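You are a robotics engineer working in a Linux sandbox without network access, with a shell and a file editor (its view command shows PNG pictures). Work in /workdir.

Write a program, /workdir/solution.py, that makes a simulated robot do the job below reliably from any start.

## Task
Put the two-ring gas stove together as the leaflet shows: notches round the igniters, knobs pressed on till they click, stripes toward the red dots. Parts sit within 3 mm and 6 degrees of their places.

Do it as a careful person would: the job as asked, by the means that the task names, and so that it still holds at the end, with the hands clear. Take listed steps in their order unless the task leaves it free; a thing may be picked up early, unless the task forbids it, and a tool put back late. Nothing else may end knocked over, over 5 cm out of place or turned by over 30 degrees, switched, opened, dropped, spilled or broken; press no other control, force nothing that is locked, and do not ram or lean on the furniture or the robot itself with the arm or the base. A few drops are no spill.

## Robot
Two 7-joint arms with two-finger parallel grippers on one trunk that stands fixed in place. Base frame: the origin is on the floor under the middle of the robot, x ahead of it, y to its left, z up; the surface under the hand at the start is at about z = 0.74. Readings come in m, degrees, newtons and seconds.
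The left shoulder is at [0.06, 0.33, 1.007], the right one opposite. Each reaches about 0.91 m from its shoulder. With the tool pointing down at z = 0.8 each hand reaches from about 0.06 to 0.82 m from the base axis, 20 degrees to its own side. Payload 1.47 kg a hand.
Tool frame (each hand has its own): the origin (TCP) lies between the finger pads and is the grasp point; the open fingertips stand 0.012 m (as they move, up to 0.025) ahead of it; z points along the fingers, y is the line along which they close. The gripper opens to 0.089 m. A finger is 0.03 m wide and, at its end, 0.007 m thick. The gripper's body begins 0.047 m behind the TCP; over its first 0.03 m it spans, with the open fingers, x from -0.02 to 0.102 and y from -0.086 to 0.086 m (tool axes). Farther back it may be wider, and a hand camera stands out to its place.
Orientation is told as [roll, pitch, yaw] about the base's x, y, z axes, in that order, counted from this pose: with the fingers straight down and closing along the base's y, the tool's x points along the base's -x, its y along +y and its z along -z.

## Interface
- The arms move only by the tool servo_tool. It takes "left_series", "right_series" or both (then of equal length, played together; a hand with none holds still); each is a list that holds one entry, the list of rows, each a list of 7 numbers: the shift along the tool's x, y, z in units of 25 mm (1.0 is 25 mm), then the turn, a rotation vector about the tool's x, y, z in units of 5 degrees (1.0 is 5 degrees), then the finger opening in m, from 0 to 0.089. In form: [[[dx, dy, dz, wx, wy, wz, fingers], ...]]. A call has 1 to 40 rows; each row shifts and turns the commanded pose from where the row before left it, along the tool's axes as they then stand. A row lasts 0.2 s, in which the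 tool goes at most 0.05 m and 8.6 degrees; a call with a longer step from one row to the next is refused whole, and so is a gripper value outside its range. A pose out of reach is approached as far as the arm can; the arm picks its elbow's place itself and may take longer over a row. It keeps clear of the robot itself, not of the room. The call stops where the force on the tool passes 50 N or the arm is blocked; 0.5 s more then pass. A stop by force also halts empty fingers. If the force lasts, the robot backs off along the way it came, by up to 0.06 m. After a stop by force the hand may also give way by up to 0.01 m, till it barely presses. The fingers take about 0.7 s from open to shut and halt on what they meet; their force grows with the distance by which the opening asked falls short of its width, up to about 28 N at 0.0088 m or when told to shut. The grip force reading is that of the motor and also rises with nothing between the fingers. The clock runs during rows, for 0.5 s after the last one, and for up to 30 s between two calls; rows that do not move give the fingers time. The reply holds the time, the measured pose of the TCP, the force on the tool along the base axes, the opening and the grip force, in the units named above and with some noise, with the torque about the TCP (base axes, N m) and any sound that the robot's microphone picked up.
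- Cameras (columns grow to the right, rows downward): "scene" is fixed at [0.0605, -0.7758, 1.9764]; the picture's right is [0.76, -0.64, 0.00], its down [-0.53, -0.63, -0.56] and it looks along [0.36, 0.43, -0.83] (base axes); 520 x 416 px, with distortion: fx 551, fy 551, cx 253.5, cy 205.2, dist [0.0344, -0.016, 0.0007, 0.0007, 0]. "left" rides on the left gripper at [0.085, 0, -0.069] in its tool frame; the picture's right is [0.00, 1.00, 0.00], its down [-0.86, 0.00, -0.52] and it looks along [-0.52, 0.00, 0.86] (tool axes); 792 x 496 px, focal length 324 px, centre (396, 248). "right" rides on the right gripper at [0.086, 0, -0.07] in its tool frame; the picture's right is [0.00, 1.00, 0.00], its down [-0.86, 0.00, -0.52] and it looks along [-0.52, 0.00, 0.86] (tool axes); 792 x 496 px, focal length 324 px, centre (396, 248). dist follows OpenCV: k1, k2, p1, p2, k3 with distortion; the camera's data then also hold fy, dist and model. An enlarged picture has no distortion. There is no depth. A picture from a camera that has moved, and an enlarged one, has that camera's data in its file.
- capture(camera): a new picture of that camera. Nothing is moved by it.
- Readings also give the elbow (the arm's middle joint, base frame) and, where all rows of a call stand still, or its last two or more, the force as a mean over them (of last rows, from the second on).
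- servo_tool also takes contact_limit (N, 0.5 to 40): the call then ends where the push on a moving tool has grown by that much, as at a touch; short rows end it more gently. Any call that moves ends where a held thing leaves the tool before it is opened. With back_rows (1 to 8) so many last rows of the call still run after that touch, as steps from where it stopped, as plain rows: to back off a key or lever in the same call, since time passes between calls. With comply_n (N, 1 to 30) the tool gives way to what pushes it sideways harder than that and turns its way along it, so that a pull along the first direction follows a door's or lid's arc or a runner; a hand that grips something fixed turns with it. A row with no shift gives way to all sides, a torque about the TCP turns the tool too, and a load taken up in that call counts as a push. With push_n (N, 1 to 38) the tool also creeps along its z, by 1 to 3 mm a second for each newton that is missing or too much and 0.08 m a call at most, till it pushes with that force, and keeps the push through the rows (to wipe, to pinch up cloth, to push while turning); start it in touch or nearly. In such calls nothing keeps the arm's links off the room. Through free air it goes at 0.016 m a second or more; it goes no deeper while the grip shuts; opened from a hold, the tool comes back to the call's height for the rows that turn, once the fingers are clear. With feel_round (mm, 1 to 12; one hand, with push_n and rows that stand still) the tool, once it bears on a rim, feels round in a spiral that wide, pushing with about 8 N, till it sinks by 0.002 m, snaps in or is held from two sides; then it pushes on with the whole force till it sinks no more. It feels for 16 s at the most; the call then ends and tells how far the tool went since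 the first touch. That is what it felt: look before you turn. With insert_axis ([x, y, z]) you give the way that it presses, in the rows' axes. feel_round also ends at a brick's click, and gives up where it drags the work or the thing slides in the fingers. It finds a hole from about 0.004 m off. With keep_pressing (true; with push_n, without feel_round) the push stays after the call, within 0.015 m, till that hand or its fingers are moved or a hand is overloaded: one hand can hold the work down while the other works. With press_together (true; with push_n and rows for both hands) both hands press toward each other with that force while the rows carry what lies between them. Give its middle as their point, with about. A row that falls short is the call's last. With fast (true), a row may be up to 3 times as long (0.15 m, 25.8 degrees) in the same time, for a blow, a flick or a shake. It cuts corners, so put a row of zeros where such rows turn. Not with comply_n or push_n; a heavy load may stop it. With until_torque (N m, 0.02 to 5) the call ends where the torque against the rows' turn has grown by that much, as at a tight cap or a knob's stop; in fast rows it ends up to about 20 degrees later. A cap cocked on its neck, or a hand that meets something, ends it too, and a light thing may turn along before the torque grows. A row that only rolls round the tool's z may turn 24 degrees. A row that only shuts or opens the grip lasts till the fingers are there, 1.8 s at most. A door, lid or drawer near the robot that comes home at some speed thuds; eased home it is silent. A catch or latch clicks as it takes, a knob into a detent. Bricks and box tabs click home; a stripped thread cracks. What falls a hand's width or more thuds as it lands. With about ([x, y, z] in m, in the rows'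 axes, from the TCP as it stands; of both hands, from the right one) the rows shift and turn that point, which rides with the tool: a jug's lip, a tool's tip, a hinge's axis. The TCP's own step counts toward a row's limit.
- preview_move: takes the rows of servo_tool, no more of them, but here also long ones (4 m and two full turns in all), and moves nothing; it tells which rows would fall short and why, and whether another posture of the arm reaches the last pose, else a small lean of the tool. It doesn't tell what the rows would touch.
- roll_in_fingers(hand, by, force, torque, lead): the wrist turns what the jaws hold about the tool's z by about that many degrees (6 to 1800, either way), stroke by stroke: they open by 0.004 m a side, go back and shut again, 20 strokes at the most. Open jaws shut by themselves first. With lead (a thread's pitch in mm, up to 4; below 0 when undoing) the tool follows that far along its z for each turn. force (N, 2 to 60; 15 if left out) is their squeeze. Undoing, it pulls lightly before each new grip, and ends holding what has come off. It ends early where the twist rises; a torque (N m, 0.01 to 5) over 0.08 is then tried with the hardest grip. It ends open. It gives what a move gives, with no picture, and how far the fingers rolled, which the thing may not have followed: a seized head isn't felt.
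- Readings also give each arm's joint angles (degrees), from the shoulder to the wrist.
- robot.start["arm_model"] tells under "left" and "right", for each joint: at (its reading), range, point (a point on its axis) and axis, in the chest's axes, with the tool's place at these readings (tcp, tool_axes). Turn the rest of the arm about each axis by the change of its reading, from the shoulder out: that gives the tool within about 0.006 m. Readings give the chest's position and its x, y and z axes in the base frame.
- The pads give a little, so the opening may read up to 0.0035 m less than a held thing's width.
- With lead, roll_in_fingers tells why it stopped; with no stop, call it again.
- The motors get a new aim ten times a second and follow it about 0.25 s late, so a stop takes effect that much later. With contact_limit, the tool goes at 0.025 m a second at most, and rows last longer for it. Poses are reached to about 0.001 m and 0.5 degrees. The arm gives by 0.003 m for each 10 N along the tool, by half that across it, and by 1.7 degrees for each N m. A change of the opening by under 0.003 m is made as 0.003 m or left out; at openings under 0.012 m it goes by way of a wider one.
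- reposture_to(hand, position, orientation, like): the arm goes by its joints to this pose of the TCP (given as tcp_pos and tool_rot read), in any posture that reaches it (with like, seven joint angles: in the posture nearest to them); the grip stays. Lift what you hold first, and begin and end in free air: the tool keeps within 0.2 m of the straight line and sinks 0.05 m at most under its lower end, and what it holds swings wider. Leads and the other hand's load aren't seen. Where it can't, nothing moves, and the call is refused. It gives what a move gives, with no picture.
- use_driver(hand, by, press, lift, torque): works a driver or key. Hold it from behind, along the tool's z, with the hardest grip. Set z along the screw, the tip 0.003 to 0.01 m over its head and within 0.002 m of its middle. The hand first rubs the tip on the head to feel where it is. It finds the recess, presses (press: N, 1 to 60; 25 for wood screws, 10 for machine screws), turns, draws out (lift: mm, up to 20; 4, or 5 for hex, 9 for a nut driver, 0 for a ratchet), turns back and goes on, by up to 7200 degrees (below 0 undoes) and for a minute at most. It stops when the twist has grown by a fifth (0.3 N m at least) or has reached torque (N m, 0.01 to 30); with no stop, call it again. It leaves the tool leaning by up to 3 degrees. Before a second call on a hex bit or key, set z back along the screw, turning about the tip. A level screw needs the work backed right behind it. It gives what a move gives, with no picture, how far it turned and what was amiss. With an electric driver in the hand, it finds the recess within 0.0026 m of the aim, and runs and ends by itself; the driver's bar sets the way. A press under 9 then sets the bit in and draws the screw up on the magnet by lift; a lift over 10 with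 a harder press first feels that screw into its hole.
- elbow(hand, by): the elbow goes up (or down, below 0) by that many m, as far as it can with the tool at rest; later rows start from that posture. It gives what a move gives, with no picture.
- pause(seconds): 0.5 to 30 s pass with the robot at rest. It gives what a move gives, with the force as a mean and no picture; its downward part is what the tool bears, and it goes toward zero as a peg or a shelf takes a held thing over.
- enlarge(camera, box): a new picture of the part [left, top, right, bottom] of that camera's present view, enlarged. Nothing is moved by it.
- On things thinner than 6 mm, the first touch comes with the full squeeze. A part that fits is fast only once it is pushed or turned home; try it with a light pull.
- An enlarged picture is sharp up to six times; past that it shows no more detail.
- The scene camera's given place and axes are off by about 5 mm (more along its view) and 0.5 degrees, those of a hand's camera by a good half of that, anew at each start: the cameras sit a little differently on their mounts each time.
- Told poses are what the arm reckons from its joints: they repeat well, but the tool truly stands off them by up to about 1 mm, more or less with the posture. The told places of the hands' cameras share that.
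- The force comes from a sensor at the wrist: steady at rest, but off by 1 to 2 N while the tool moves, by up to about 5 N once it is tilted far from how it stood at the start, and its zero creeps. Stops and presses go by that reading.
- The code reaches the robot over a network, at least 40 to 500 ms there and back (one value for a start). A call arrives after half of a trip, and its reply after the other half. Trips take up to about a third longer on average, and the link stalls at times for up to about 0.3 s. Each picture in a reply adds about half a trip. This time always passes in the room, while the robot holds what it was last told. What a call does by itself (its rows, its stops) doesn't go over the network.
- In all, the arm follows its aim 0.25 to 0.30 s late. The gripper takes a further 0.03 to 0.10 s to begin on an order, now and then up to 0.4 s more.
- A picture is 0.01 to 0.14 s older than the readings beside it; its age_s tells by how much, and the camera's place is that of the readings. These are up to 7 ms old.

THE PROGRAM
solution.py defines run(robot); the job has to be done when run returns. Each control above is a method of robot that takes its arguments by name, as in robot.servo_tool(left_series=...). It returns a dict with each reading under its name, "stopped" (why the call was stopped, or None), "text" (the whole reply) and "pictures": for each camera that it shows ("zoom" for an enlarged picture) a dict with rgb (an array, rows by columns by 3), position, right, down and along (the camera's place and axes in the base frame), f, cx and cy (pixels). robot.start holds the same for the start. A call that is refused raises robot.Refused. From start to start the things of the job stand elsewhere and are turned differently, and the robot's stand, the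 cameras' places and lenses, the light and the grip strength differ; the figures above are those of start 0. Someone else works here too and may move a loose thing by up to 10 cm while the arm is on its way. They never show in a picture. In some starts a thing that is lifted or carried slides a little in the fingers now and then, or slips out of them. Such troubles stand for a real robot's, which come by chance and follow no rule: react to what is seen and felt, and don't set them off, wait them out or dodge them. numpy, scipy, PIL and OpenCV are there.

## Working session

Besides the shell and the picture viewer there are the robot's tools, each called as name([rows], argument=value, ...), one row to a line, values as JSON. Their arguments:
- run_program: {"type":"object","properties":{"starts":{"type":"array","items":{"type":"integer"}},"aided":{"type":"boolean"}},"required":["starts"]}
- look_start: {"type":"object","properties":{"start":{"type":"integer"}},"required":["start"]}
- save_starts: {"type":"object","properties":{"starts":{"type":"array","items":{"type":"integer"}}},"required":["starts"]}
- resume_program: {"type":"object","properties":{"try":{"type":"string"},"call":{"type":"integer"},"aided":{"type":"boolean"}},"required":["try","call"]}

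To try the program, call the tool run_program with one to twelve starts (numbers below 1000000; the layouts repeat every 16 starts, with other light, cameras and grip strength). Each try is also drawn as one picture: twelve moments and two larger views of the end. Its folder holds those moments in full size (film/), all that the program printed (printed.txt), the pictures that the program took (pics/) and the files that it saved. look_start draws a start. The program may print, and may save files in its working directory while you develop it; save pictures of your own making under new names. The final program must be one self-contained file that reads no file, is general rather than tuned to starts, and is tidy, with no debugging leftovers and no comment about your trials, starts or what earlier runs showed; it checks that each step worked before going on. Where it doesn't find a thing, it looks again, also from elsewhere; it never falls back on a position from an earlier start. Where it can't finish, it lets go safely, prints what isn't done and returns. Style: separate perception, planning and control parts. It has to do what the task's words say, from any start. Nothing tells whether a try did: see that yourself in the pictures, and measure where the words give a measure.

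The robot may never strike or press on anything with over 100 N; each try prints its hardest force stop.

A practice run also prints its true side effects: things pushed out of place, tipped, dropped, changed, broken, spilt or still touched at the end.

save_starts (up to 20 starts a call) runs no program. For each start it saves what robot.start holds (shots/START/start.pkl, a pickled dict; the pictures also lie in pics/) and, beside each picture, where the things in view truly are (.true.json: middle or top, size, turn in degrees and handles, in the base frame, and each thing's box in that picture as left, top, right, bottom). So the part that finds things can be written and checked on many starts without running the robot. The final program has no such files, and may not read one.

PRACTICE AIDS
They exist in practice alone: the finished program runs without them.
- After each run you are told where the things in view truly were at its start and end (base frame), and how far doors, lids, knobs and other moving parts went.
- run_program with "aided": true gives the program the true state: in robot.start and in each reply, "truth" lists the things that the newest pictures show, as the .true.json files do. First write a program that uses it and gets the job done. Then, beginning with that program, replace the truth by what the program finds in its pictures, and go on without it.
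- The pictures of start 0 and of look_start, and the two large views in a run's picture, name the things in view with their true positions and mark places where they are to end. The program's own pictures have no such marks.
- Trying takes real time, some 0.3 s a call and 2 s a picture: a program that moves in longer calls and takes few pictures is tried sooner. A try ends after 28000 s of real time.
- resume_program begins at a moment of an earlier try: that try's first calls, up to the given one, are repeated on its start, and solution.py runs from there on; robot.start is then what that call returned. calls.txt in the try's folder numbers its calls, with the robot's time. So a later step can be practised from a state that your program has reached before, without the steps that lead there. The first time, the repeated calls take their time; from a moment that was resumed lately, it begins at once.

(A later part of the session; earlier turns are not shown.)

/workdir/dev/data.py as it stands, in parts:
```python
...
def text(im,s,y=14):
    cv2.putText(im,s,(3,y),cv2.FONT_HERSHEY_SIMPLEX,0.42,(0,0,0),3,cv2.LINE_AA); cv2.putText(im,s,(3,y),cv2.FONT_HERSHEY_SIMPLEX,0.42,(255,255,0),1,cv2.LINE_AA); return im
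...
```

View /workdir/runs/043_start119/film.png

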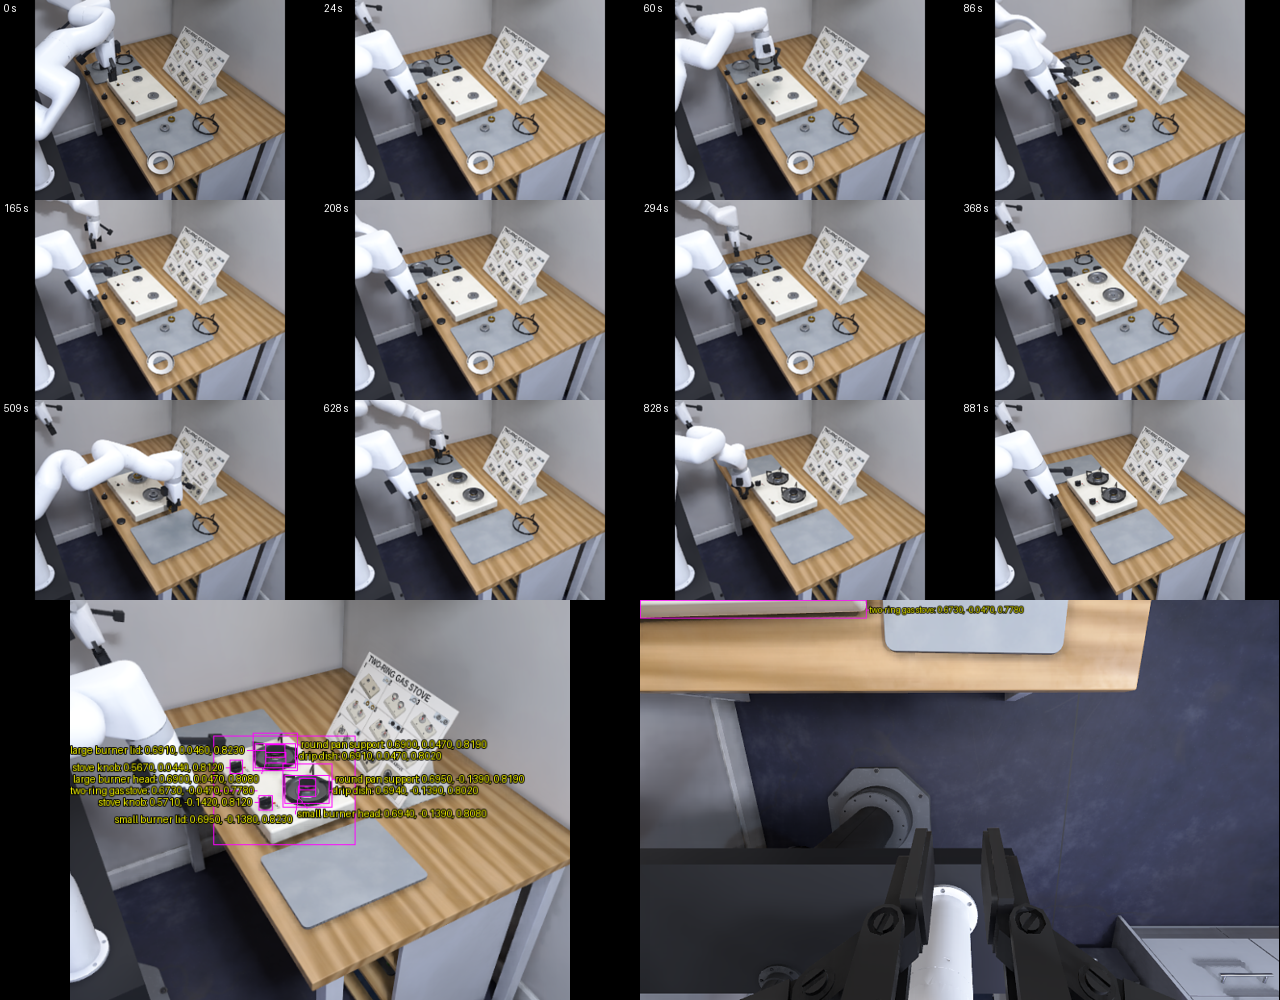

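```bash
cd /workdir && ls runs/043_start119 runs/043_start119/film && ls runs/043_start119/pics | tail -8 && tail -5 runs/043_start119/calls.txt | cut -c1-250; grep -il "click" runs/043_start119/* 2>/dev/null; sed -n 900,1400p solution.py
```

```text
runs/043_start119:
calls.txt
film
film.png
pics
printed.txt
solution.py

runs/043_start119/film:
00_0s.png
01_24s.png
02_60s.png
03_86s.png
04_165s.png
05_208s.png
06_294s.png
07_368s.png
08_509s.png
09_628s.png
10_828s.png
11_881s.png
537_zoom.json
537_zoom.png
542_zoom.json
542_zoom.png
545_zoom.json
545_zoom.png
548_zoom.json
548_zoom.png
495 874.7 s enlarge
496 877.4 s reposture_to
497 878.6 s pause
498 878.9 s enlarge
499 881.1 s reposture_to
runs/043_start119/solution.py
        turned = wrapped(yaw_of(pose) - yaw_of(place), part.kind.period) if part.kind.period else 0
        if match < 0.65 or np.abs(pose - place)[:3, 3].max() > tolerance or abs(turned) > 4.5:
            return False
        part.pose = pose
        return True

    def settled(self, kind, pose):
        """The pose, made level and put on the ground if it is nearly so, and lifted out of the ground."""
        height = self.ground(pose[:3, 3])
        if tilt_of(pose) < 3.5 and abs(pose[2, 3] - height) < 2.5 * MM:
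            return level((*pose[:2, 3], (2 * height + pose[2, 3]) / 3), yaw_of(pose))
        points = carried(pose, kind.shape.points)
        depth = (self.ground(points) - points[:, 2]).max()
        return raised(pose, depth / 2) if tilt_of(pose) > TIPPED and 0 < depth < 4 * MM else pose

    def place(self, part):
        """Where a part belongs: a head's notch to the front, a stripe to the back, prongs on the diagonals."""
        yaw = 180 if part.kind in HEADS.values() else 45 if part.kind is SUPPORT else 0
        return self.fitting(part).pose @ level((0, 0, part.kind.seat), yaw)

    def fitting(self, part):
        return self.stem(part.burner) if part.kind is KNOB else self.seat(part.burner)

    def guide(self, part):
        """The part that centres this one in its place; None if the stove's own fitting does."""
        below = {RINGS[part.burner]: HEADS[part.burner], LIDS[part.burner]: RINGS[part.burner], SUPPORT: DISH}
        return next((other for other in self.parts
                     if other.kind is below.get(part.kind) and other.burner == part.burner), None)

    def sighted_place(self, part, place, look, held):
        """A part's place, corrected by where a view (look gives one of a body) shows what will centre it there."""
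        guide = self.guide(part)
        body, height = (guide.body, guide.kind.seat) if guide else (self.fitting(part), 0.0)
        body = Body(body.shape, level((*body.pose[:2, 3], self.stove[2, 3] + height), yaw_of(body.pose)))
        pose, match = fitted(body, [look(body)], Doubt(2 * MM, 0.7 * MM, 0, 0), self.near(body, part) + [held])
        if match < 0.35:
            doubtful = guide or part
            doubtful.done = doubtful.located = False
            raise Setback("its place doesn't show where it was")
        return level(pose[:3, 3] + (0, 0, part.kind.seat - height), yaw_of(place))

    def seat(self, burner):
        return Body(SEATS[burner], self.stove @ frame((SEAT_X * MM, BURNER_Y[burner] * MM, 0)))

    def stem(self, burner):
        return Body(STEM, self.stove @ frame((STEM_X * MM, BURNER_Y[burner] * MM, 0)))

    def fixtures(self):
        if self.stove is None:
            return []
        fittings = [fitting(burner) for fitting in (self.seat, self.stem) for burner in BURNER_Y]
        return [self.table, Body(STOVE, self.stove), *fittings, *self.furnishings, *self.walls]

    def bodies(self, *without):
        return self.fixtures() + [part.body for part in self.parts if part.located and part not in without]

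    def near(self, body, *without):
        """The parts and fittings that may hide some of a body."""
        return [other for other in self.bodies(*without) if len(other.shape.tubes)
                and other.shape is not body.shape and apart(other.pose, body.pose) < 0.12]

    def ground(self, points):
        """The height of the table, board or stove top under each point."""
        return self.relief([body for body in self.fixtures() if body.shape in (BOARD, STOVE)], points)

    def relief(self, bodies, points):
        """The height of the table, or of the bodies on it, at each point."""
        tops = [body.top(points) for body in bodies if body.shape not in (LEAFLET, WALL)]
        return np.maximum(np.max(tops, 0), self.table_map.height)

    def spots(self, bodies, around=None, reach=0.14):
        """A grid of points on top of the bodies: all over the table, or round a pose."""
        low, high = np.array([(self.table_map.front, self.table_map.sides[0]), (1.05, self.table_map.sides[1])])
        if around is not None:
            low, high = around[:2, 3] - reach, around[:2, 3] + reach
        xs, ys = (np.arange(first, last, SPOT_SPACING) for first, last in zip(low, high))
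        grid = np.dstack(np.meshgrid(xs, ys, 0.0, indexing="ij"))
        grid[..., 2] = self.relief(bodies, grid)
        return grid


# ======================================================================================
# Planning
# ======================================================================================

ELBOW_RADIUS = 0.15


class ArmBuild:
    """An arm's kinematics. Its plain posture has the elbow up (the third joint at zero) and the wrist well bent,
    or else the forearm unrolled (the fifth joint at zero) and the elbow nearly up."""

    LEAST_RESERVE = 5 * MM

    def __init__(self, start, side):
        model = start["arm_model"][side]
        chest = frame(start["chest position"], np.array(start["chest axes"]).T)
        self.points, self.axes = carried(chest, model["point"]), np.array(model["axis"]) @ chest[:3, :3].T
        self.axes /= np.linalg.norm(self.axes, axis=1, keepdims=True)
        self.tool = chest @ frame(model["tcp"], Rotation.from_matrix(np.array(model["tool_axes"]).T).as_matrix())
        self.readings, self.ranges = np.array(model["at"]), np.array(model["range"])
        self.outward = 1 if side == "left" else -1
        self.shoulder = self.points[1]
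        self.stretch = math.dist(self.points[3], self.shoulder) + math.dist(self.points[5], self.points[3])
        wrist = carried(inverse(self.tool), self.points[5])
        self.hand_length, self.wrist_offset = -wrist[2], math.hypot(*wrist[:2])

    def _to_wrist(self, pose):
        return pose[:3, 3] - self.hand_length * pose[:3, 2] - self.shoulder

    def reserve(self, pose):
        """How much farther the arm could stretch at this tool pose."""
        wrist = self._to_wrist(pose)
        along = wrist @ pose[:3, 2]
        across = math.sqrt(max(wrist @ wrist - along ** 2, 0)) - self.wrist_offset
        return self.stretch - math.hypot(along, across)

    def spin(self, pose):
        """The tool's yaw against the arm's direction: 180 with the camera on the far side, where the
        last joint is mid-range; 0 and 360 lie beyond that joint's ends."""
        return (yaw_of(pose @ FINGERS_DOWN) - bearing(self._to_wrist(pose))) % 360

    def bearing_of(self, point):
        return bearing(np.asarray(point) - self.shoulder)

    def forward(self, joints):
        """The tool's pose, and each joint's point and axis, at these joint angles."""
        turns = Rotation.from_rotvec(self.axes * (joints - self.readings)[:, None], degrees=True).as_matrix()
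        motion, points, axes = np.eye(4), [], []
        for point, axis, rotation in zip(self.points, self.axes, turns):
            points.append(carried(motion, point))
            axes.append(motion[:3, :3] @ axis)
            motion = motion @ frame(point - rotation @ point, rotation)
        return motion @ self.tool, np.array(points), np.array(axes)

    def _solve(self, pose, held):
        """Joint angles well within their ranges for a tool pose, with one joint held at zero; else None."""
        first = bearing(self._to_wrist(pose)) * np.sign(self.axes[0, 2])
        last = (180 - self.spin(pose)) * np.sign(self.axes[6] @ self.tool[:3, 2])
        joints, free = np.array([first, 10, 0, 100, 0, 60, last], float), np.arange(7) != held
        for _ in range(30):
            tool, points, axes = self.forward(joints)
            miss = np.r_[pose[:3, 3] - tool[:3, 3], Rotation.from_matrix(pose[:3, :3] @ tool[:3, :3].T).as_rotvec()]
            if np.abs(miss).max() < 1e-4:
                joints[6] = wrapped(joints[6])
                room = np.minimum(joints - self.ranges[:, 0], self.ranges[:, 1] - joints)
                return joints if room.min() > 8 else None
            jacobian = np.c_[np.cross(axes, tool[:3, 3] - points), axes][free].T
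            step = np.degrees(np.linalg.solve(jacobian.T @ jacobian + 1e-6 * np.eye(6), jacobian.T @ miss))
            joints[free] += step * min(1, 25 / np.abs(step).max())
        return None

    def joints_for(self, pose):
        """The joint angles of the plain posture for a tool pose; None where it has none."""
        if self.reserve(pose) < self.LEAST_RESERVE:
            return None
        joints = self._solve(pose, held=2)
        if joints is not None and abs(joints[4]) < 130 and joints[5] > max(12, abs(joints[4]) / 4):
            return joints
        joints = self._solve(pose, held=4)
        return joints if joints is not None and abs(joints[2]) < 20 and joints[5] > -25 else None


def between(start, goal, step, step_turn):
    """Poses on the straight way to the goal."""
    way, rotation = goal[:3, 3] - start[:3, 3], rotation_between(start, goal)
    count = max(1, math.ceil(max(np.linalg.norm(way) / step, np.linalg.norm(rotation) / step_turn)))
    return [frame(start[:3, 3] + way * t, start[:3, :3] @ Rotation.from_rotvec(rotation * t, degrees=True).as_matrix())
            for t in np.arange(1, count + 1) / count]


def gap(body, obstacles, enough=0.03):
    """The least distance from a body to the obstacles, up to what is enough."""
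    probes, middle, least = carried(body.pose, body.shape.probes), carried(body.pose, body.shape.middle), enough
    for other in obstacles:
        if other.distance(middle) < body.shape.radius + least:
            others_probes = carried(other.pose, other.shape.probes)
            least = min(least, other.distance(probes).min(), body.distance(others_probes).min())
    return least


def hand_at(tool, width):
    return Body(hand_shape(round(width, 3)), tool)


def room(tool, width, obstacles, load=None):
    """The gap round the hand at a tool pose, and round the load (a body in the tool's frame) that it holds."""
    moving = [hand_at(tool, width)] + ([Body(load.shape, tool @ load.pose)] if load else [])
    return min(gap(body, obstacles) for body in moving)


def elbow_room(build, joints, obstacles):
    """The gap between the elbow and the walls."""
    elbow = build.forward(joints)[1][3]
    return min((body.distance(elbow) - ELBOW_RADIUS for body in obstacles if body.shape is WALL), default=math.inf)


def reaches(build, tool, obstacles):
    """Whether the arm has a plain posture for a tool pose, with its elbow off the walls."""
    joints = build.joints_for(tool)
    return joints is not None and elbow_room(build, joints, obstacles) > 0


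# ---- ways through the air

TRAVEL_HEIGHTS, TRAVEL_ROOM, TRAVEL_SAG = (0.87, 0.91, 0.96), 0.015, 0.04


def home_pose(build):
    return tool_pose((0.33, 0.36 * build.outward, 1.06), 180, 15)


def aloft(build, pose, height):
    """A pose at that height over this one, drawn in as far as the arm needs."""
    inward = (build.shoulder - pose[:3, 3]) * (1, 1, 0) / math.dist(build.shoulder[:2], pose[:2, 3])
    options = (moved(raised(pose, max(0, height - pose[2, 3])), inward * by) for by in (0, 0.03, 0.06, 0.1))
    return next((option for option in options if build.joints_for(option) is not None), pose)


def route(build, joints, start, goal, width, obstacles, load, sag=TRAVEL_SAG):
    """The poses through which an arm that moves by its joints gets to the goal without touching anything,
    and without sagging by more than that; none if there is no such way."""
    if build.joints_for(goal) is None:
        raise Setback("a pose is out of reach")

    def is_clear(first, last):
        if last is None:
            return False
        steps = np.linspace(first, last, 6 + int(np.abs(last - first).max() / 6))
        tools = [build.forward(angles)[0] for angles in steps]
        rooms, heights = [room(tool, width, obstacles, load) for tool in tools], [tool[2, 3] for tool in tools]
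        elbows = [elbow_room(build, angles, obstacles) for angles in steps]
        return (min(rooms) > min(TRAVEL_ROOM, rooms[0] - 2 * MM, rooms[-1] - 2 * MM)
                and min(heights) > min(heights[0], heights[-1]) - sag
                and min(elbows) >= min(0, elbows[0]))

    def ways():
        """Direct first, then ever higher; a load is kept as low as can be."""
        yield [goal]
        for height in TRAVEL_HEIGHTS if load else TRAVEL_HEIGHTS[-1:]:
            up, over = aloft(build, start, height), aloft(build, goal, height)
            yield from ([over, goal], [up, goal], [up, over, goal])
        yield [up, tool_pose((0.45, (start[1, 3] + goal[1, 3]) / 2, 1.03), 180, 10), over, goal]

    for poses in ways():
        postures = [joints] + [build.joints_for(pose) for pose in poses]
        if all(is_clear(first, last) for first, last in zip(postures, postures[1:])):
            return poses
    return []


# ---- where to look from

def looking_at(point, mount, yaw, pitch, distance, above=12.0):
    """Tool pose whose camera sees the point that many degrees above its axis, clear of the fingers."""
    camera = tool_pose((0, 0, 0), yaw, pitch) @ mount @ turn("x", above)
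    return tool_pose(point - carried(camera, (0, 0, distance)), yaw, pitch)


def survey_poses(build, mount, round_number):
    """High poses from which a camera sees its half of the table; each round, from slightly other places."""
    shift = (0.04 * (round_number % 2), -0.05 * (round_number % 3), 0)
    aims = [(0.45, 0.4, 29), (0.78, 0.4, 38), (0.76, 0.12, 38), (0.47, 0.12, 27)]
    poses = [looking_at(np.add((x, y, ROUGH_TABLE_HEIGHT), shift) * (1, build.outward, 1), mount, 180, pitch, 0.43)
             for x, y, pitch in aims]
    return [pose for pose in poses if build.joints_for(pose) is not None]


def calibration_poses(build, lens, stove, obstacles, count=6):
    """Tool poses, turned as differently as the arm allows, from which both red dots are seen."""
    def is_good(pose):
        view = View(lens.picture, pose @ lens.pose, [Body(Shape(boxes=finger_boxes(OPEN)), pose)])
        return (reaches(build, pose, obstacles) and view.sees(carried(stove, DOTS), 0.012).all()
                and room(pose, OPEN, obstacles) > 0.025)

    point = stove[:3, 3]
    options = list(filter(is_good, (looking_at(point, lens.pose, build.bearing_of(point) + spin, pitch, 0.24)
                                    for spin in range(100, 261, 20) for pitch in range(-12, 37, 8))))
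    chosen = options[:1]
    while 0 < len(chosen) < count:
        chosen.append(max(options, key=lambda pose: min(np.linalg.norm(rotation_between(pose, c)) for c in chosen)))
    return sorted(chosen, key=build.spin)


def poses_round(build, lens, point, obstacles, count=3):
    """Tool poses from which the camera looks down on a point from sides as different as the arm allows."""
    def is_good(pose):
        screens = [body for body in obstacles if body.shape in (STOVE, LEAFLET)]
        return (reaches(build, pose, obstacles) and room(pose, OPEN, obstacles) > 0.025
                and lens.placed(pose @ mount).sees(point + circle(5 * MM, 4) + (0, 0, 8 * MM), others=screens).all())

    mount = lens.pose
    for distance in (0.26, 0.33, 0.4):
        options = list(filter(is_good, (looking_at(point, mount, build.bearing_of(point) + spin, pitch, distance)
                                        for spin in range(100, 261, 40) for pitch in range(-2, 59, 12))))
        if len(options) >= count:
            break
    spreads = {chosen: min(apart(options[a] @ mount, options[b] @ mount) for a, b in itertools.combinations(chosen, 2))
               for chosen in itertools.combinations(range(len(options)), count)}
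    return [options[index] for index in max(spreads, key=spreads.get, default=())]


def look_pose(build, mount, point, width, obstacles, variant=0):
    """A pose for a close look down on a point; each variant turns the camera another way."""
    spins = np.roll([180, 140, 220, 100, 260], -variant)
    for distance, spin, pitch in itertools.product((0.25, 0.31), spins, (20, 10, 30, 0, 40, 50)):
        pose = looking_at(point, mount, build.bearing_of(point) + spin, pitch, distance)
        if reaches(build, pose, obstacles) and room(pose, width, obstacles) > 0.02:
            return pose
    return None


# ---- grips

@dataclass(frozen=True, eq=False)
class Grip:
    """The tool's pose in a part's frame, the width of what the jaws close on, and their opening before."""
    tool: np.ndarray
    width: float
    opening: float
    cost: float


def grips_at(spots, width, opening, heights, pitches, slide=0.0, cost=0.0):
    """Grips at spots (x, y, the tool's yaw), with the fingers' lowest corner at each height; all in mm.
    A pitched finger takes a round wall up to slide off its middle, toward its low corner."""
    grips = []
    for (x, y, yaw), height, pitch in itertools.product(spots, heights, pitches):
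        off_middle = min(slide, 0.45 * abs(pitch))
        touch = np.array([x, y, height + (15 - off_middle) * math.sin(math.radians(abs(pitch)))]) * MM
        tool = tool_pose(touch, yaw, pitch) @ frame((np.sign(pitch) * off_middle * MM, 0, -finger_tip(width * MM)))
        grips.append(Grip(tool, width * MM, opening * MM, cost + abs(pitch) / 12 + abs(height - heights[0]) / 2))
    return grips


@lru_cache
def grips_for(kind):
    """A dish is taken by its rim, a support by a prong, a knob by its bar, and all else round the outside."""
    def round_about(radius, step, yaws):
        return [(radius * math.cos(math.radians(angle)), radius * math.sin(math.radians(angle)), angle + yaw)
                for angle in range(0, 360, step) for yaw in yaws]

    def up_to(limit):
        return range(-limit, limit + 1, 8)

    if kind is DISH:
        return grips_at(round_about(55.9, 15, (90, -90)), 4.2, 20, [4.5], up_to(16))
    if kind is SUPPORT:
        return grips_at(round_about(48, 90, (0, 180)), 4, 24, [31], up_to(48))
    width, all_round = 2 * kind.shape.tubes[0, 1] / MM, round_about(0, 10, (0,))
    if kind is KNOB:
        return (grips_at(round_about(0, 180, (0,)), 11, 24, [14.5, 17], up_to(24))
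                + grips_at(all_round, width, width + 12, [4, 6], up_to(24), 10, cost=5))
    heights = [1.8, 3] if kind in LIDS.values() else [2.8, 5]
    return (grips_at(all_round, width, width + 14, heights, up_to(56), 12)
            + grips_at(all_round, width, width + 7, heights[:1], up_to(16), 12, cost=2))


def grips_across(kind, pitch, spare, along=0.0, off_middle=0.0, cost=0.0):
    """Grips across a part's round wall at that pitch to its axis, shifted along the axis or off the middle
    of the fingers; all in mm. There are none for a part that is wider than the jaws."""
    _, radius, low, high = kind.shape.tubes[0, :4]
    width, opening, touch = 2 * radius, 2 * radius + spare * MM, (0, 0, (low + high) / 2 + along * MM)
    return [Grip(tool_pose(touch, yaw, pitch) @ frame((off_middle * MM, 0, depth * MM - finger_tip(width))),
                 width, opening, cost + (5 - depth) / 2)
            for yaw in range(0, 360, 10) for depth in (-1, 1.6, 5) if opening < OPEN]


@lru_cache
def turning_grips(kind):
    """Grips from the side or from below, which leave a part's top free for the other hand."""
    return [grip for pitch in range(60, 301, 8) for spare, cost in ((14, 0), (7, 2))
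            for grip in grips_across(kind, pitch, spare, along=-8 * abs(math.sin(math.radians(pitch))),
                                     cost=cost + abs(pitch - 180) / 60)]


@lru_cache
def freeing_grips(kind):
    """Grips from all sides and with the corners of the fingers, to get a part out of a tight spot."""
    return [grip for pitch in range(0, 360, 10) for off_middle in (-11, 0, 11)
            for grip in grips_across(kind, pitch, 7, off_middle=off_middle, cost=abs(off_middle) / 11)]


# ---- picking and placing

STAND_OFF, RELEASE = 0.07, 0.012


def backed_off(tool, by=STAND_OFF):
    return tool @ frame((0, 0, -by))


def strain(build, tool):
    """How awkward a tool pose is for the arm; infinite out of reach."""
    reserve = build.reserve(tool)
    if reserve < build.LEAST_RESERVE or tilt_of(tool @ FINGERS_DOWN) > 60:
        return math.inf
    return tilt_of(tool @ FINGERS_DOWN) / 20 + ((build.spin(tool) - 180) / 110) ** 2 + max(0, 0.05 - reserve) / 0.01


def crowding(build, tool, widths, obstacles, lift=STAND_OFF):
    """What it costs to have things close to the hand as it works at a pose; infinite if they are in its way,
    or if the arm can't back off from there or lift that far."""
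    if not all(reaches(build, pose, obstacles) for pose in (tool, backed_off(tool), raised(tool, lift))):
        return math.inf
    least, above = (min(room(pose, width, obstacles) for width in widths) for pose in (tool, raised(tool, 4 * MM)))
    return max(0, 5.5 - above / MM) + 3 * max(0, 1.5 - least / MM) if least > 0 else math.inf


def cheapest(options, further_cost):
    """The option (cost, thing) with about the least sum of its cost and its further cost, as (sum, thing).
    The longer the search lasts, the less it asks for."""
    best = (math.inf, None)
    for count, (cost, thing) in enumerate(sorted(options, key=lambda option: option[0])):
        if cost + 0.02 * count >= best[0]:
            break
        best = min(best, (cost + further_cost(thing), thing), key=lambda option: option[0])
    return best


def alike(kind, pose):
    """The poses in which a part looks the same as in this one."""
    return [pose @ turn("z", yaw) for yaw in range(0, 360, kind.period or 15)]


def hover_pose(build, tool, width, load, obstacles):
    """A pose above and beside the placing pose from which the camera sees past the load, with a clear
    way across; None if there is none."""
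    camera_side = tool[:3, 0] * (1, 1, 0) / np.linalg.norm(tool[:2, 0])
    aside = -camera_side * (load.shape.tubes[:, 1].max() + 0.02)
    for height in (0.025, 0.035, 0.045, 0.06, 0.075):
        way = [moved(raised(tool, height), aside * share) for share in (1, 0.66, 0.33, 0)]
        if reaches(build, way[0], obstacles) and min(room(pose, width, obstacles, load) for pose in way) > 7 * MM:
            return way[0]
    return None


def plan_placing(build, load, width, places, obstacles):
    """The best of the places for a load (a body in the tool's frame), as (cost, place)."""
    def further_cost(place):
        tool = place @ inverse(load.pose)
        cost = crowding(build, tool, (width, width + RELEASE), obstacles, lift=0.025)
        return cost if cost < math.inf and hover_pose(build, tool, width, load, obstacles) is not None else math.inf

    return cheapest([(strain(build, place @ inverse(load.pose)), place) for place in places], further_cost)


def plan_grip(build, part, grips, places, obstacles, shunned):
    """The best of the grips with which an arm can take a part and, if there are places, bring it to one of them,
    as (cost, grip). Tool poses like the shunned ones cost more."""
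    def first_cost(grip):
        tool = part.pose @ grip.tool
        repeats = sum(is_near(tool, pose, 0.025, 25) for pose in shunned)
        return grip.cost + strain(build, tool) + least_placing[grip] + repeats ** 2

    def further_cost(grip):
        cost = crowding(build, part.pose @ grip.tool, (grip.width, grip.opening), obstacles)
        if cost < math.inf and places:
            load = Body(part.kind.shape, inverse(grip.tool))
            cost += plan_placing(build, load, grip.width, places, obstacles)[0] - least_placing[grip]
        return cost

    grips = [grip for grip in grips if strain(build, part.pose @ grip.tool) < math.inf]
    least_placing = {grip: min((strain(build, place @ grip.tool) for place in places), default=0) for grip in grips}
    return cheapest([(first_cost(grip), grip) for grip in grips], further_cost)


def free_places(build, scene, part, lie=np.eye(4)):
    """The part, tilted like that pose and turned every way, on a level spot that has room for it and for
    an arm's hand, near the middle of what both arms reach."""
    radius = part.kind.shape.tubes[:, 1].max()
    spots = scene.spots(scene.fixtures())[::4, ::4].reshape(-1, 3)
    under, beside = (scene.ground(spots[:, None] + circle(ring, 16)) - spots[:, 2:] for ring in (radius + 0.015, 0.11))
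    usable = (under == 0).all(1) & (beside < 0.02).all(1) & (spots[:, 0] > scene.table_map.front + radius + 0.02)
    usable &= np.linalg.norm(spots[:, :2] - build.shoulder[:2], axis=1) < 0.66
    standing = [body for body in scene.bodies(part) if len(body.shape.tubes) or body.shape in (LEAFLET, WALL)]
    space = np.min([body.distance(spots + (0, 0, 5 * MM)) for body in standing], 0) - radius
    merit = np.minimum(space, 0.04) - 0.1 * np.linalg.norm(spots[:, :2] - (0.55, 0), axis=1)
    lie = frame((0, 0, max(0, -(part.kind.shape.points @ lie[2, :3]).min())), lie[:3, :3])
    return [level(spots[np.where(usable, merit, -np.inf).argmax()], yaw) @ lie for yaw in range(0, 360, 30)]


# ---- handing over

def meeting_cost(build, tool, widths, obstacles):
    """What it costs to have things close to the hand where it meets the other one; infinite if it can't."""
    if not all(reaches(build, pose, obstacles) for pose in (tool, backed_off(tool))):
        return math.inf
    least = min(room(tool, width, obstacles) for width in widths)
    return max(0, 6 - least / MM) + abs(build.joints_for(tool)[6]) / 100 if least > MM else math.inf


def plan_taking(build, kind, pose, obstacles):
    """The best grip with which an arm can take a part that is held out at that pose, as (cost, grip)."""
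    straight = [grip for grip in grips_for(kind) if tilt_of(grip.tool @ FINGERS_DOWN) < 1]
    return cheapest([(grip.cost, grip) for grip in straight],
                    lambda grip: meeting_cost(build, pose @ grip.tool, (grip.width, grip.opening), obstacles))


def plan_offering(giver, taker, kind, load, width, obstacles):
    """The best tool pose at which one arm holds out its load with the top toward the other, as (cost, pose)."""
```

```bash
cd /workdir && python3 - <<'E'
from PIL import Image, ImageDraw
import glob
rows=[]
W,H=400,250
sheet=Image.new('RGB',(W*4,H*6))
for i,s in enumerate(range(112,124)):
    p=sorted(glob.glob(f'runs/043_start{s}/pics/*_zoom.png'))
    for j,f in enumerate(p[-2:]):
        im=Image.open(f).convert('RGB'); im.thumbnail((W,H))
        ImageDraw.Draw(im).text((4,4),f'{s}',fill=(255,255,0))
        sheet.paste(im,(((i%2)*2+j)*W,(i//2)*H))
sheet.save('/tmp/final_sheet.png')
E
sed -n 1400,1969p solution.py
```

```text
    """The best tool pose at which one arm holds out its load with the top toward the other, as (cost, pose)."""
    def further_cost(tool):
        if room(tool, width, obstacles, load) < 0.025 or meeting_cost(giver, tool, [width], []) == math.inf:
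            return math.inf
        hands = [hand_at(tool, width), hand_at(tool, width + RELEASE)]
        return plan_taking(taker, kind, tool @ load.pose, obstacles + hands)[0]

    options = []
    for height, lean, spin in itertools.product((0.92, 0.96, 1.0), (90, 60), range(15, 360, 30)):
        tool = frame((0.56, 0, height)) @ turn("x", lean * giver.outward) @ turn("z", spin) @ inverse(load.pose)
        joints = giver.joints_for(tool)
        if joints is not None:
            options.append((50 * (height - 0.92) + (abs(joints[4]) + abs(joints[6])) / 100, tool))
    return cheapest(options, further_cost)


# ======================================================================================
# Control
# ======================================================================================

class Arm:
    """One arm with its gripper and camera. Its load is the part that it holds, as a body in the tool's frame."""

    ROW_SHIFT, ROW_TURN, ROW_TIME, ROWS_A_CALL = 0.025, 5.0, 0.2, 40
    TOUCH = 4.5

    def __init__(self, robot, side):
        self.robot, self.side = robot, side
        self.build = ArmBuild(robot.start, side)
        self.opening, self.load, self.held_width, self.heard_click = OPEN, None, 0.0, False
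        self._read(robot.start)
        picture = robot.start["pictures"][side]
        axes = Rotation.from_matrix(np.column_stack([picture[name] for name in ("right", "down", "along")]))
        self.lens = View(picture, inverse(self.pose) @ frame(picture["position"], axes.as_matrix()))

    def _read(self, reply):
        side = self.side
        self.pose = frame(reply[f"{side}_tcp_pos"]) @ turn("xyz", reply[f"{side}_tool_rot"]) @ FINGERS_DOWN
        self.width, self.joints = reply[f"{side}_grip_width"], np.array(reply[f"{side}_joint angles"])
        self.stopped, self.at_rest = reply["stopped"], False
        self.heard_click |= any(sound in reply["text"] for sound in ("snap", "click"))

    def _call(self, control, **arguments):
        try:
            return getattr(self.robot, control)(**arguments)
        except self.robot.Refused as refusal:
            raise Setback(f"the robot refused: {refusal}") from refusal

    @property
    def mount(self):
        return self.lens.pose

    @property
    def holds(self):
        return self.load is not None and self.width > self.held_width / 2

    @property
    def held(self):
        """The load, in the base frame."""
        return Body(self.load.shape, self.pose @ self.load.pose)

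    @property
    def bodies(self):
        """The hand and what it holds."""
        return [hand_at(self.pose, self.width)] + ([self.held] if self.holds else [])

    # ---- pictures

    def _come_to_rest(self):
        """The arm creeps on for a moment after a move, and a picture comes without readings of its own."""
        if not self.at_rest:
            self._read(self._call("pause", seconds=0.5))
            self.at_rest = True
            self._check_load()

    def _view(self, picture):
        return View(picture, self.pose @ self.mount, [Body(Shape(boxes=finger_boxes(self.width)), self.pose)])

    def capture(self):
        self._come_to_rest()
        return self._view(self._call("capture", camera=self.side)["pictures"][self.side])

    def enlarge(self, body, margin=0.009):
        """A picture that the body fills, with a margin round it."""
        self._come_to_rest()
        pixels, depth = self.lens.project(carried(inverse(self.pose) @ body.pose, body.shape.points))
        size, low, high = self.lens.size, pixels.min(0), pixels.max(0)
        half = size / 2 * np.clip(((high - low + 2 * margin * self.lens.f / depth.min()) / size).max(), 1 / 6, 1)
        middle = np.clip((low + high) / 2, half, size - half)
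        box = [int(round(value)) for value in (*(middle - half), *(middle + half))]
        return self._view(self._call("enlarge", camera=self.side, box=box)["pictures"]["zoom"])

    # ---- moves

    def _rows(self, goals, speed):
        """Rows for the straight ways from the measured pose through the goals."""
        rows, here = [], self.pose
        for goal in goals:
            for pose in between(here, goal, speed * self.ROW_TIME, 5.0):
                shift, rotation = (inverse(here) @ pose)[:3, 3], rotation_between(here, pose)
                rows.append([*(shift / self.ROW_SHIFT).tolist(), *(rotation / self.ROW_TURN).tolist(), self.opening])
                here = pose
        return rows

    def _still(self, count):
        return [[0, 0, 0, 0, 0, 0, self.opening]] * count

    def _play(self, rows, **options):
        for first in range(0, len(rows), self.ROWS_A_CALL):
            series = {f"{self.side}_series": [rows[first:first + self.ROWS_A_CALL]]}
            self._read(self._call("servo_tool", **series, **options))
            if self.stopped:
                break
        self._check_load()

    def _check_load(self):
        if self.load is not None and not self.holds:
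            raise Setback("it slipped out of the fingers")

    def _check_arrival(self, goal):
        if self.stopped or math.dist(self.pose[:3, 3], goal[:3, 3]) > 6 * MM:
            raise Setback(f"the {self.side} hand didn't get where it was sent ({self.stopped or 'out of reach'})")

    def move(self, *goals, speed=0.1):
        """Go a short way through free air, in straight lines."""
        self._play(self._rows(goals, speed) + self._still(1))
        self._check_arrival(goals[-1])

    def reposture(self, pose, like=None, splits=2):
        """Go through free air by the joints, into the posture like the one given, or else the plain one.
        A swing that is refused as a whole is made in halves."""
        like = self.build.joints_for(pose) if like is None else like
        orientation = Rotation.from_matrix((pose @ FINGERS_DOWN)[:3, :3]).as_euler("xyz", degrees=True)
        try:
            self._read(self._call("reposture_to", hand=self.side, position=pose[:3, 3].tolist(),
                                  orientation=orientation.tolist(), like=like.tolist()))
        except Setback:
            if not splits:
                raise
            middle = (self.joints + like) / 2
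            self.reposture(self.build.forward(middle)[0], middle, splits - 1)
            self.reposture(pose, like, splits - 1)
        self._check_load()
        self._check_arrival(pose)

    def feel_to(self, *goals, speed=0.025, force=TOUCH):
        """Go through the goals till something pushes back with that force. Returns whether something did."""
        self._play(self._rows(goals, speed), contact_limit=force)
        return bool(self.stopped)

    def trim(self, goal):
        """Take out the sideways miss that friction in the joints has left."""
        for _ in range(3):
            if apart(self.pose, goal) < 0.35 * MM or self.feel_to(goal):
                break

    def push_down(self, by, force=TOUCH, speed=0.008):
        return self.feel_to(raised(self.pose, -by), speed=speed, force=force)

    def height_over(self, place):
        return self.held.pose[2, 3] - place[2, 3]

    def lower(self, place, height, sink):
        """Bring the load over its place at that height of the tool, and lower it till it bears; over the
        last stretch, by which it sinks into the place, slowly."""
        tool = place @ inverse(self.load.pose)
        self.move(raised(self.pose, height - self.pose[2, 3]), raised(tool, height - tool[2, 3]), speed=0.08)
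        if not self.feel_to(raised(tool, sink + 2 * MM)):
            self.trim(raised(tool, sink + 2 * MM))
            self.push_down(self.height_over(place) + 4 * MM)

    def press_home(self):
        """Press the load down till it clicks, or else till it withstands a light pull."""
        for force in (24, 34):
            self.push_down(0.03, force, speed=0.005)
            if self.heard_click or self.feel_to(raised(self.pose, 5 * MM), speed=0.003):
                return
        raise Setback("it doesn't click home")

    def feel_round(self):
        """Press the load lightly down and search in a small spiral till it sinks.
        A search that runs its full time leaves the arm aiming off its pose, so the aim is set anew."""
        self._play(self._still(5), push_n=8, feel_round=3, insert_axis=(-self.pose[2, :3]).tolist())
        if not self.stopped:
            self.reposture(self.pose, self.joints)

    def set_opening(self, opening):
        self.opening, self.load = float(min(opening, OPEN)), None
        self._play(self._still(2))

    def grasp(self, body, grip):
        """Feel in from the stand-off pose of a grip, and close the fingers on the body."""
        tool = body.pose @ grip.tool
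        if not self.feel_to(backed_off(tool, 0.045), backed_off(tool, 0.012)):
            self.feel_to(tool, speed=0.015)
        if math.dist(self.pose[:3, 3], tool[:3, 3]) > 2.5 * MM:
            raise Setback("the fingers met something on the way in")
        too_deep = (inverse(tool) @ self.pose)[2, 3]
        self.set_opening(0)
        if abs(self.width - grip.width) > 1.5 * MM + 0.04 * grip.width:
            raise Setback(f"the fingers closed to {self.width / MM:.1f} mm instead of {grip.width / MM:.1f}")
        self.load = Body(body.shape, inverse(grip.tool @ frame((0, 0, too_deep))))
        self.held_width, self.heard_click = self.width, False

    def let_go(self):
        """Open the fingers a little and draw them back."""
        self.set_opening(max(self.opening, self.width + RELEASE))
        self.move(backed_off(self.pose, 0.015), backed_off(self.pose), speed=0.08)


# ======================================================================================
# The job
# ======================================================================================

class Job:
    TRIES, SEARCHES = 12, 3
    GOOD_MATCH, FAIR_MATCH = 0.75, 0.6

    def __init__(self, robot):
        self.arms = [Arm(robot, side) for side in ("left", "right")]
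        self.scene, self.surveys, self.in_hand = Scene(), 0, None

    # ---- getting about

    def other(self, arm):
        return self.arms[arm is self.arms[0]]

    def arms_by_nearness(self, pose):
        return sorted(self.arms, key=lambda arm: math.dist(arm.build.shoulder[:2], pose[:2, 3]))

    def obstacles(self, arm, *without):
        """What is in an arm's way while the other one waits at home."""
        return self.scene.bodies(*without) + [hand_at(home_pose(self.other(arm).build), OPEN)]

    def surroundings(self, arm):
        """What is in an arm's way now."""
        return self.scene.bodies() + self.other(arm).bodies

    def go(self, arm, goal):
        """Bring a hand to a pose in free air. If no way is clear, it first rises to where it has room to sag."""
        obstacles = self.surroundings(arm)
        poses = route(arm.build, arm.joints, arm.pose, goal, arm.width, obstacles, arm.load)
        if not poses:
            arm.feel_to(aloft(arm.build, arm.pose, 1.05))
            poses = route(arm.build, arm.joints, arm.pose, goal, arm.width, obstacles, arm.load, sag=0.16)
        if not poses:
            raise Setback("there is no clear way for the arm")
        for pose in poses:
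            arm.reposture(pose)

    def park(self, *arms):
        for arm in arms or self.arms:
            if not is_near(arm.pose, home_pose(arm.build), 0.01, 5):
                self.go(arm, home_pose(arm.build))

    def travel(self, arm, goal):
        """Bring one hand to a pose in free air, while the other waits at home."""
        self.park(self.other(arm))
        self.go(arm, goal)

    # ---- looking

    def view_from(self, arm, pose, body=None):
        """A view from a tool pose, past open fingers; enlarged, if a body is given."""
        self.travel(arm, pose)
        if arm.opening < OPEN:
            arm.set_opening(OPEN)
        return arm.enlarge(body) if body else arm.capture()

    def view_table(self):
        """Views of the whole table, by arm; each time from other places."""
        self.surveys += 1
        return {arm: [self.view_from(arm, pose) for pose in survey_poses(arm.build, arm.mount, self.surveys - 1)]
                for arm in self.arms}

    def views_round(self, pose, body=None):
        """Views of the ground round a pose, or of a body there, from several sides; none if it is out of reach."""
        ground = np.r_[pose[:2, 3], self.scene.ground(pose[:3, 3] + circle(0.015, 8)).max()]
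        point = carried(pose, body.shape.middle) if body else ground
        for arm in self.arms_by_nearness(pose):
            tools = poses_round(arm.build, arm.lens, point, self.obstacles(arm))
            if tools:
                return [self.view_from(arm, tool, body) for tool in tools]
        return []

    def look_down_on(self, pose, variant=0):
        for arm in self.arms_by_nearness(pose):
            tool = look_pose(arm.build, arm.mount, pose[:3, 3], arm.width, self.obstacles(arm), variant)
            if tool is not None:
                self.travel(arm, tool)
                return arm
        raise Setback("no hand can get over it")

    def look_round(self):
        """Find the stove, calibrate both hand cameras on its red dots, and find everything else."""
        views = self.view_table()
        stove = find_stove(sum(views.values(), []))
        if stove is None:
            raise Setback("the stove isn't to be seen")
        self.scene.map_table(stove, sum(views.values(), []))
        stoves, true_views = [], []
        for arm in reversed(self.arms):
            poses = calibration_poses(arm.build, arm.lens, stove, self.obstacles(arm))
            mount, pose, miss = calibrated([self.view_from(arm, pose) for pose in poses] + views[arm], arm.mount, stove)
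            if miss > 1.5 * MM:
                raise Setback(f"the {arm.side} camera's views of the red dots don't agree")
            true_views += [view.placed(view.pose @ inverse(arm.mount) @ mount) for view in views[arm]]
            arm.lens = arm.lens.placed(mount)
            stoves.append(pose)
        if not is_near(*stoves, 6 * MM, 2):
            raise Setback("the two cameras see the stove in different places")
        self.scene.map_table(halfway(*stoves), true_views)
        self.scene.find_loose_parts(true_views)

    def survey(self):
        """Look the whole table over anew. Returns the views."""
        views = sum(self.view_table().values(), [])
        known, seen = self.scene.stove, find_stove(views)
        shifted = seen is not None and np.abs(carried(seen, DOTS) - carried(known, DOTS))[:, :2].max() > 3 * MM
        self.scene.map_table(level((*seen[:2, 3], known[2, 3]), yaw_of(seen)) if shifted else known, views)
        self.scene.find_loose_parts(views)
        return views

    # ---- finding a part

    def remeasure(self, part, views, doubt):
        """Update a part's pose from close views, if the newest of them shows it well."""
        others = self.scene.near(part.body, part)
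        pose = measured(part.kind, part.pose, views, doubt, others)[0]
        if (measured(part.kind, pose, views[-1:], Doubt(MM, MM, 1, 1), others)[1] < self.GOOD_MATCH
                or collides(part.kind, pose, self.scene.bodies(part))):
            return False
        part.pose = self.scene.settled(part.kind, pose)
        return True

    def glance_at(self, part):
        """Measure a part that lies about flat from above. Returns the views; none if it isn't there."""
        before, arm = part.pose, self.look_down_on(part.pose, part.tries - 1)
        self.scene.refresh(arm.capture())
        if apart(before, part.pose) > 0.03:
            arm = self.look_down_on(part.pose)
        views = [arm.enlarge(part.body)]
        return views if self.remeasure(part, views, Doubt(3 * MM, 3 * MM, 10, 180)) and tilt_of(part.pose) < 15 else []

    def guesses(self, part):
        """Poses in which a part may lie: first round where it last was, then anywhere on the table."""
        views = [] if part.pose is None or part.tries % 5 == 0 else self.views_round(part.pose)
        if views:
            self.scene.refresh(views[-1])
            yield from (sighting.pose for sighting in self.scene.look_for(part, views, part.pose, 0.18)[:3])
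        views = self.survey()
        if part.located:
            part.located = False
            yield part.pose
        yield from (sighting.pose for sighting in self.scene.look_for(part, views)[:4])

    def search(self, part):
        """Find a part that has been moved, or has fallen any way up. Returns close views of it."""
        part.located = False
        for guess in self.guesses(part):
            views = self.views_round(guess, Body(part.kind.shape, guess))
            for sighting in self.scene.look_for(part, views, guess, 0.09) if views else ():
                is_sure = sighting.quality > self.GOOD_MATCH and sighting.weight > 0.18
                if is_sure and apart(sighting.pose, guess) < 0.03:
                    part.pose, part.located = self.scene.settled(part.kind, sighting.pose), True
                    return views
        part.vain_searches += 1
        raise Setback("it isn't to be seen")

    # ---- picking

    def choose_grip(self, part, shunned):
        """An arm, a grip, and the step for which it is meant: bringing the part to its place or, failing that,
        to a handier spot or to the other hand."""
        kind, scene = part.kind, self.scene
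        if tilt_of(part.pose) < TIPPED:
            plans = [(self.install, grips_for, lambda arm: alike(kind, scene.place(part))),
                     (self.set_aside, grips_for, lambda arm: free_places(arm.build, scene, part))]
        else:
            plans = [(self.turn_over, turning_grips, lambda arm: [])]
        plans.append((self.set_aside, freeing_grips, lambda arm: free_places(arm.build, scene, part, part.pose)))
        for step, grips, places in plans:
            for arm in self.arms_by_nearness(halfway(part.pose, scene.place(part))):
                cost, grip = plan_grip(arm.build, part, grips(kind), places(arm), self.obstacles(arm, part), shunned)
                if cost < math.inf:
                    return arm, grip, step
        raise Setback("no hand can get a grip on it")

    def approach(self, part, views):
        """Bring a hand over the part and measure that again from there. Returns what choose_grip does."""
        shunned = list(part.grips_tried)
        for _ in range(3):
            arm, grip, step = self.choose_grip(part, shunned)
            planned = part.pose @ grip.tool
            part.grips_tried = shunned + [planned]
            self.travel(arm, backed_off(planned))
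            arm.set_opening(grip.opening)
            views = views + [arm.enlarge(part.body)]
            if not self.remeasure(part, views, Doubt(2 * MM, 3 * MM, 8, 180)):
                raise Setback("it has been moved")
            tool, widths, obstacles = part.pose @ grip.tool, (grip.width, grip.opening), self.obstacles(arm, part)
            if is_near(tool, planned, 0.01, 8) and crowding(arm.build, tool, widths, obstacles) < math.inf:
                return arm, grip, step
        raise Setback("the views of it don't agree")

    def pick(self, arm, part, grip):
        arm.grasp(part.body, grip)
        self.in_hand, part.located = part, False
        arm.move(raised(arm.pose, 0.01), raised(arm.pose, STAND_OFF), speed=0.07)

    def measure_load(self, arm, part):
        """See how the part sits in the fingers."""
        view, fits = arm.enlarge(arm.held), []
        for doubt in (Doubt(1.5 * MM, 2 * MM, 3, 3), Doubt(4 * MM, 5 * MM, 12, 10), Doubt(7 * MM, 8 * MM, 25, 180)):
            fits.append(measured(part.kind, arm.held.pose, [view], doubt))
            if fits[-1][1] > self.GOOD_MATCH:
                break
        pose, match = max(fits, key=lambda fit: fit[1])
        if match < self.FAIR_MATCH:
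            raise Setback("it doesn't show in the fingers as it should")
        arm.load = Body(part.kind.shape, inverse(arm.pose) @ pose)

    def turn_over(self, giver, part):
        """Pass the held part to the other hand, which takes it from its top and sets it down upright."""
        taker = self.other(giver)
        tool = plan_offering(giver.build, taker.build, part.kind, giver.load, giver.width, self.scene.bodies())[1]
        if tool is None:
            raise Setback("it can't be held out to the other hand")
        self.travel(giver, tool)
        self.measure_load(giver, part)
        hands = [hand_at(giver.pose, giver.width), hand_at(giver.pose, giver.width + RELEASE)]
        grip = plan_taking(taker.build, part.kind, giver.held.pose, self.scene.bodies() + hands)[1]
        if grip is None:
            raise Setback("the other hand can't get a grip on it")
        self.go(taker, backed_off(giver.held.pose @ grip.tool))
        taker.set_opening(grip.opening)
        self.measure_load(giver, part)
        taker.grasp(giver.held, grip)
        giver.let_go()
        self.set_aside(taker, part)

    # ---- placing

    def hover(self, arm, part):
        """Hold the part beside its place, and see how it sits in the fingers.
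        Returns the place, turned as suits the arm, and a height of the tool at which the way there is clear."""
        places, obstacles = alike(part.kind, self.scene.place(part)), self.obstacles(arm)
        for attempt in range(4):
            cost, place = plan_placing(arm.build, arm.load, arm.width, places, obstacles)
            if cost == math.inf:
                break
            pose = hover_pose(arm.build, place @ inverse(arm.load.pose), arm.width, arm.load, obstacles)
            if attempt and is_near(pose, arm.pose, 0.03, 20):
                return place, max(pose[2, 3], arm.pose[2, 3])
            self.travel(arm, pose)
            self.measure_load(arm, part)
        raise Setback("it can't be put down as it sits in the fingers")

    def seat(self, arm, part):
        """Bring the held part down into its place. Returns that place as the arm's camera saw it."""
        allowed = 6 * MM if part.kind is KNOB else 1.8 * MM
        for _ in range(3):
            place, height = self.hover(arm, part)
            place = self.scene.sighted_place(part, place, arm.enlarge, arm.held)
            arm.lower(place, height, part.kind.sink)
            if allowed < arm.height_over(place):
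                self.measure_load(arm, part)
            if allowed < arm.height_over(place) < part.kind.sink + 2 * MM:
                arm.feel_round()
            if arm.height_over(place) <= allowed:
                return place
            print(f"The {part} stopped {arm.height_over(place) / MM:.1f} mm above its place.")
            arm.move(raised(arm.pose, height - arm.pose[2, 3]), speed=0.05)
        raise Setback("it won't go down into its place")

    def release(self, arm):
        part, self.in_hand = self.in_hand, None
        part.pose, part.located = arm.held.pose, arm.holds
        arm.let_go()

    def install(self, arm, part):
        """Put the held part in its place, and see that it sits there."""
        place = self.seat(arm, part)
        if part.kind is KNOB:
            arm.press_home()
        self.release(arm)
        if not self.scene.confirms(arm.enlarge(part.body), part, place, 2.5 * MM):
            raise Setback("it doesn't sit right")
        part.done = True
        print(f"The {part} is in place.")

    def set_aside(self, arm, part):
        """Put the held part down where there is room: upright, or else as it lay. Failing that, put it back."""
        plans = (plan_placing(arm.build, arm.load, arm.width, free_places(arm.build, self.scene, part, lie),
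                              self.obstacles(arm)) for lie in (np.eye(4), part.pose))
        place = next((place for _, place in plans if place is not None), part.pose)
        self.travel(arm, raised(place @ inverse(arm.load.pose), STAND_OFF))
        arm.lower(place, arm.pose[2, 3], 0.01)
        self.release(arm)

    def free_hands(self):
        """Get the empty hands away from things, and put down what is still held."""
        for arm in sorted(self.arms, key=lambda arm: arm.holds):
            if arm.holds:
                try:
                    arm.move(raised(arm.pose, max(0, self.scene.stove[2, 3] + 0.1 - arm.pose[2, 3])), speed=0.05)
                    self.set_aside(arm, self.in_hand)
                except TROUBLE as trouble:
                    print(f"The part couldn't be set aside: {trouble}.")
            if arm.holds:
                arm.push_down(arm.pose[2, 3] - self.scene.table_map.height, speed=0.015)
            if arm.load:
                self.release(arm)
            elif room(arm.pose, arm.width, self.surroundings(arm)) < TRAVEL_ROOM:
                arm.let_go()

    # ---- the steps

    def fit(self, part, after_trouble):
        """Take a part up, and bring it to its place or a step nearer to that."""
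        self.free_hands()
        views = self.glance_at(part) if part.located and not after_trouble else []
        arm, grip, step = self.approach(part, views or self.search(part))
        self.pick(arm, part, grip)
        step(arm, part)

    def inspect(self):
        """Check that the parts on top, which rest on the others, are still where they were put."""
        for part in sorted(self.scene.parts, key=lambda part: part.burner):
            if part.kind in (LIDS[part.burner], SUPPORT, KNOB):
                views = (self.look_down_on(part.pose, variant).enlarge(part.body) for variant in range(2))
                part.done = any(self.scene.confirms(view, part, part.pose, 2.5 * MM) for view in views)

    def get_ready(self):
        for arm in reversed(self.arms):
            arm.reposture(home_pose(arm.build))
        for _ in range(4):
            try:
                return self.look_round()
            except TROUBLE as trouble:
                print(f"Trouble in looking round: {trouble}.")
        raise Setback("the stove couldn't be located")

    def assemble(self):
        self.get_ready()
        after_trouble = False
        while self.scene.to_do():
            part = self.scene.to_do()[0]
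            if part.tries == self.TRIES or part.vain_searches == self.SEARCHES:
                raise Setback(f"the {part} couldn't be put in place")
            part.tries += 1
            try:
                self.fit(part, after_trouble)
                if not self.scene.to_do():
                    self.inspect()
                after_trouble = False
            except TROUBLE as trouble:
                print(f"Trouble with the {part}: {trouble}.")
                after_trouble = True


def run(robot):
    job = Job(robot)
    for step in (job.assemble, job.free_hands, job.park):
        try:
            step()
        except TROUBLE as trouble:
            print(f"Stopped: {trouble}.")
    left = ", ".join(map(str, job.scene.to_do()))
    print(f"Not done: {left}." if left else "The stove is together.")
```

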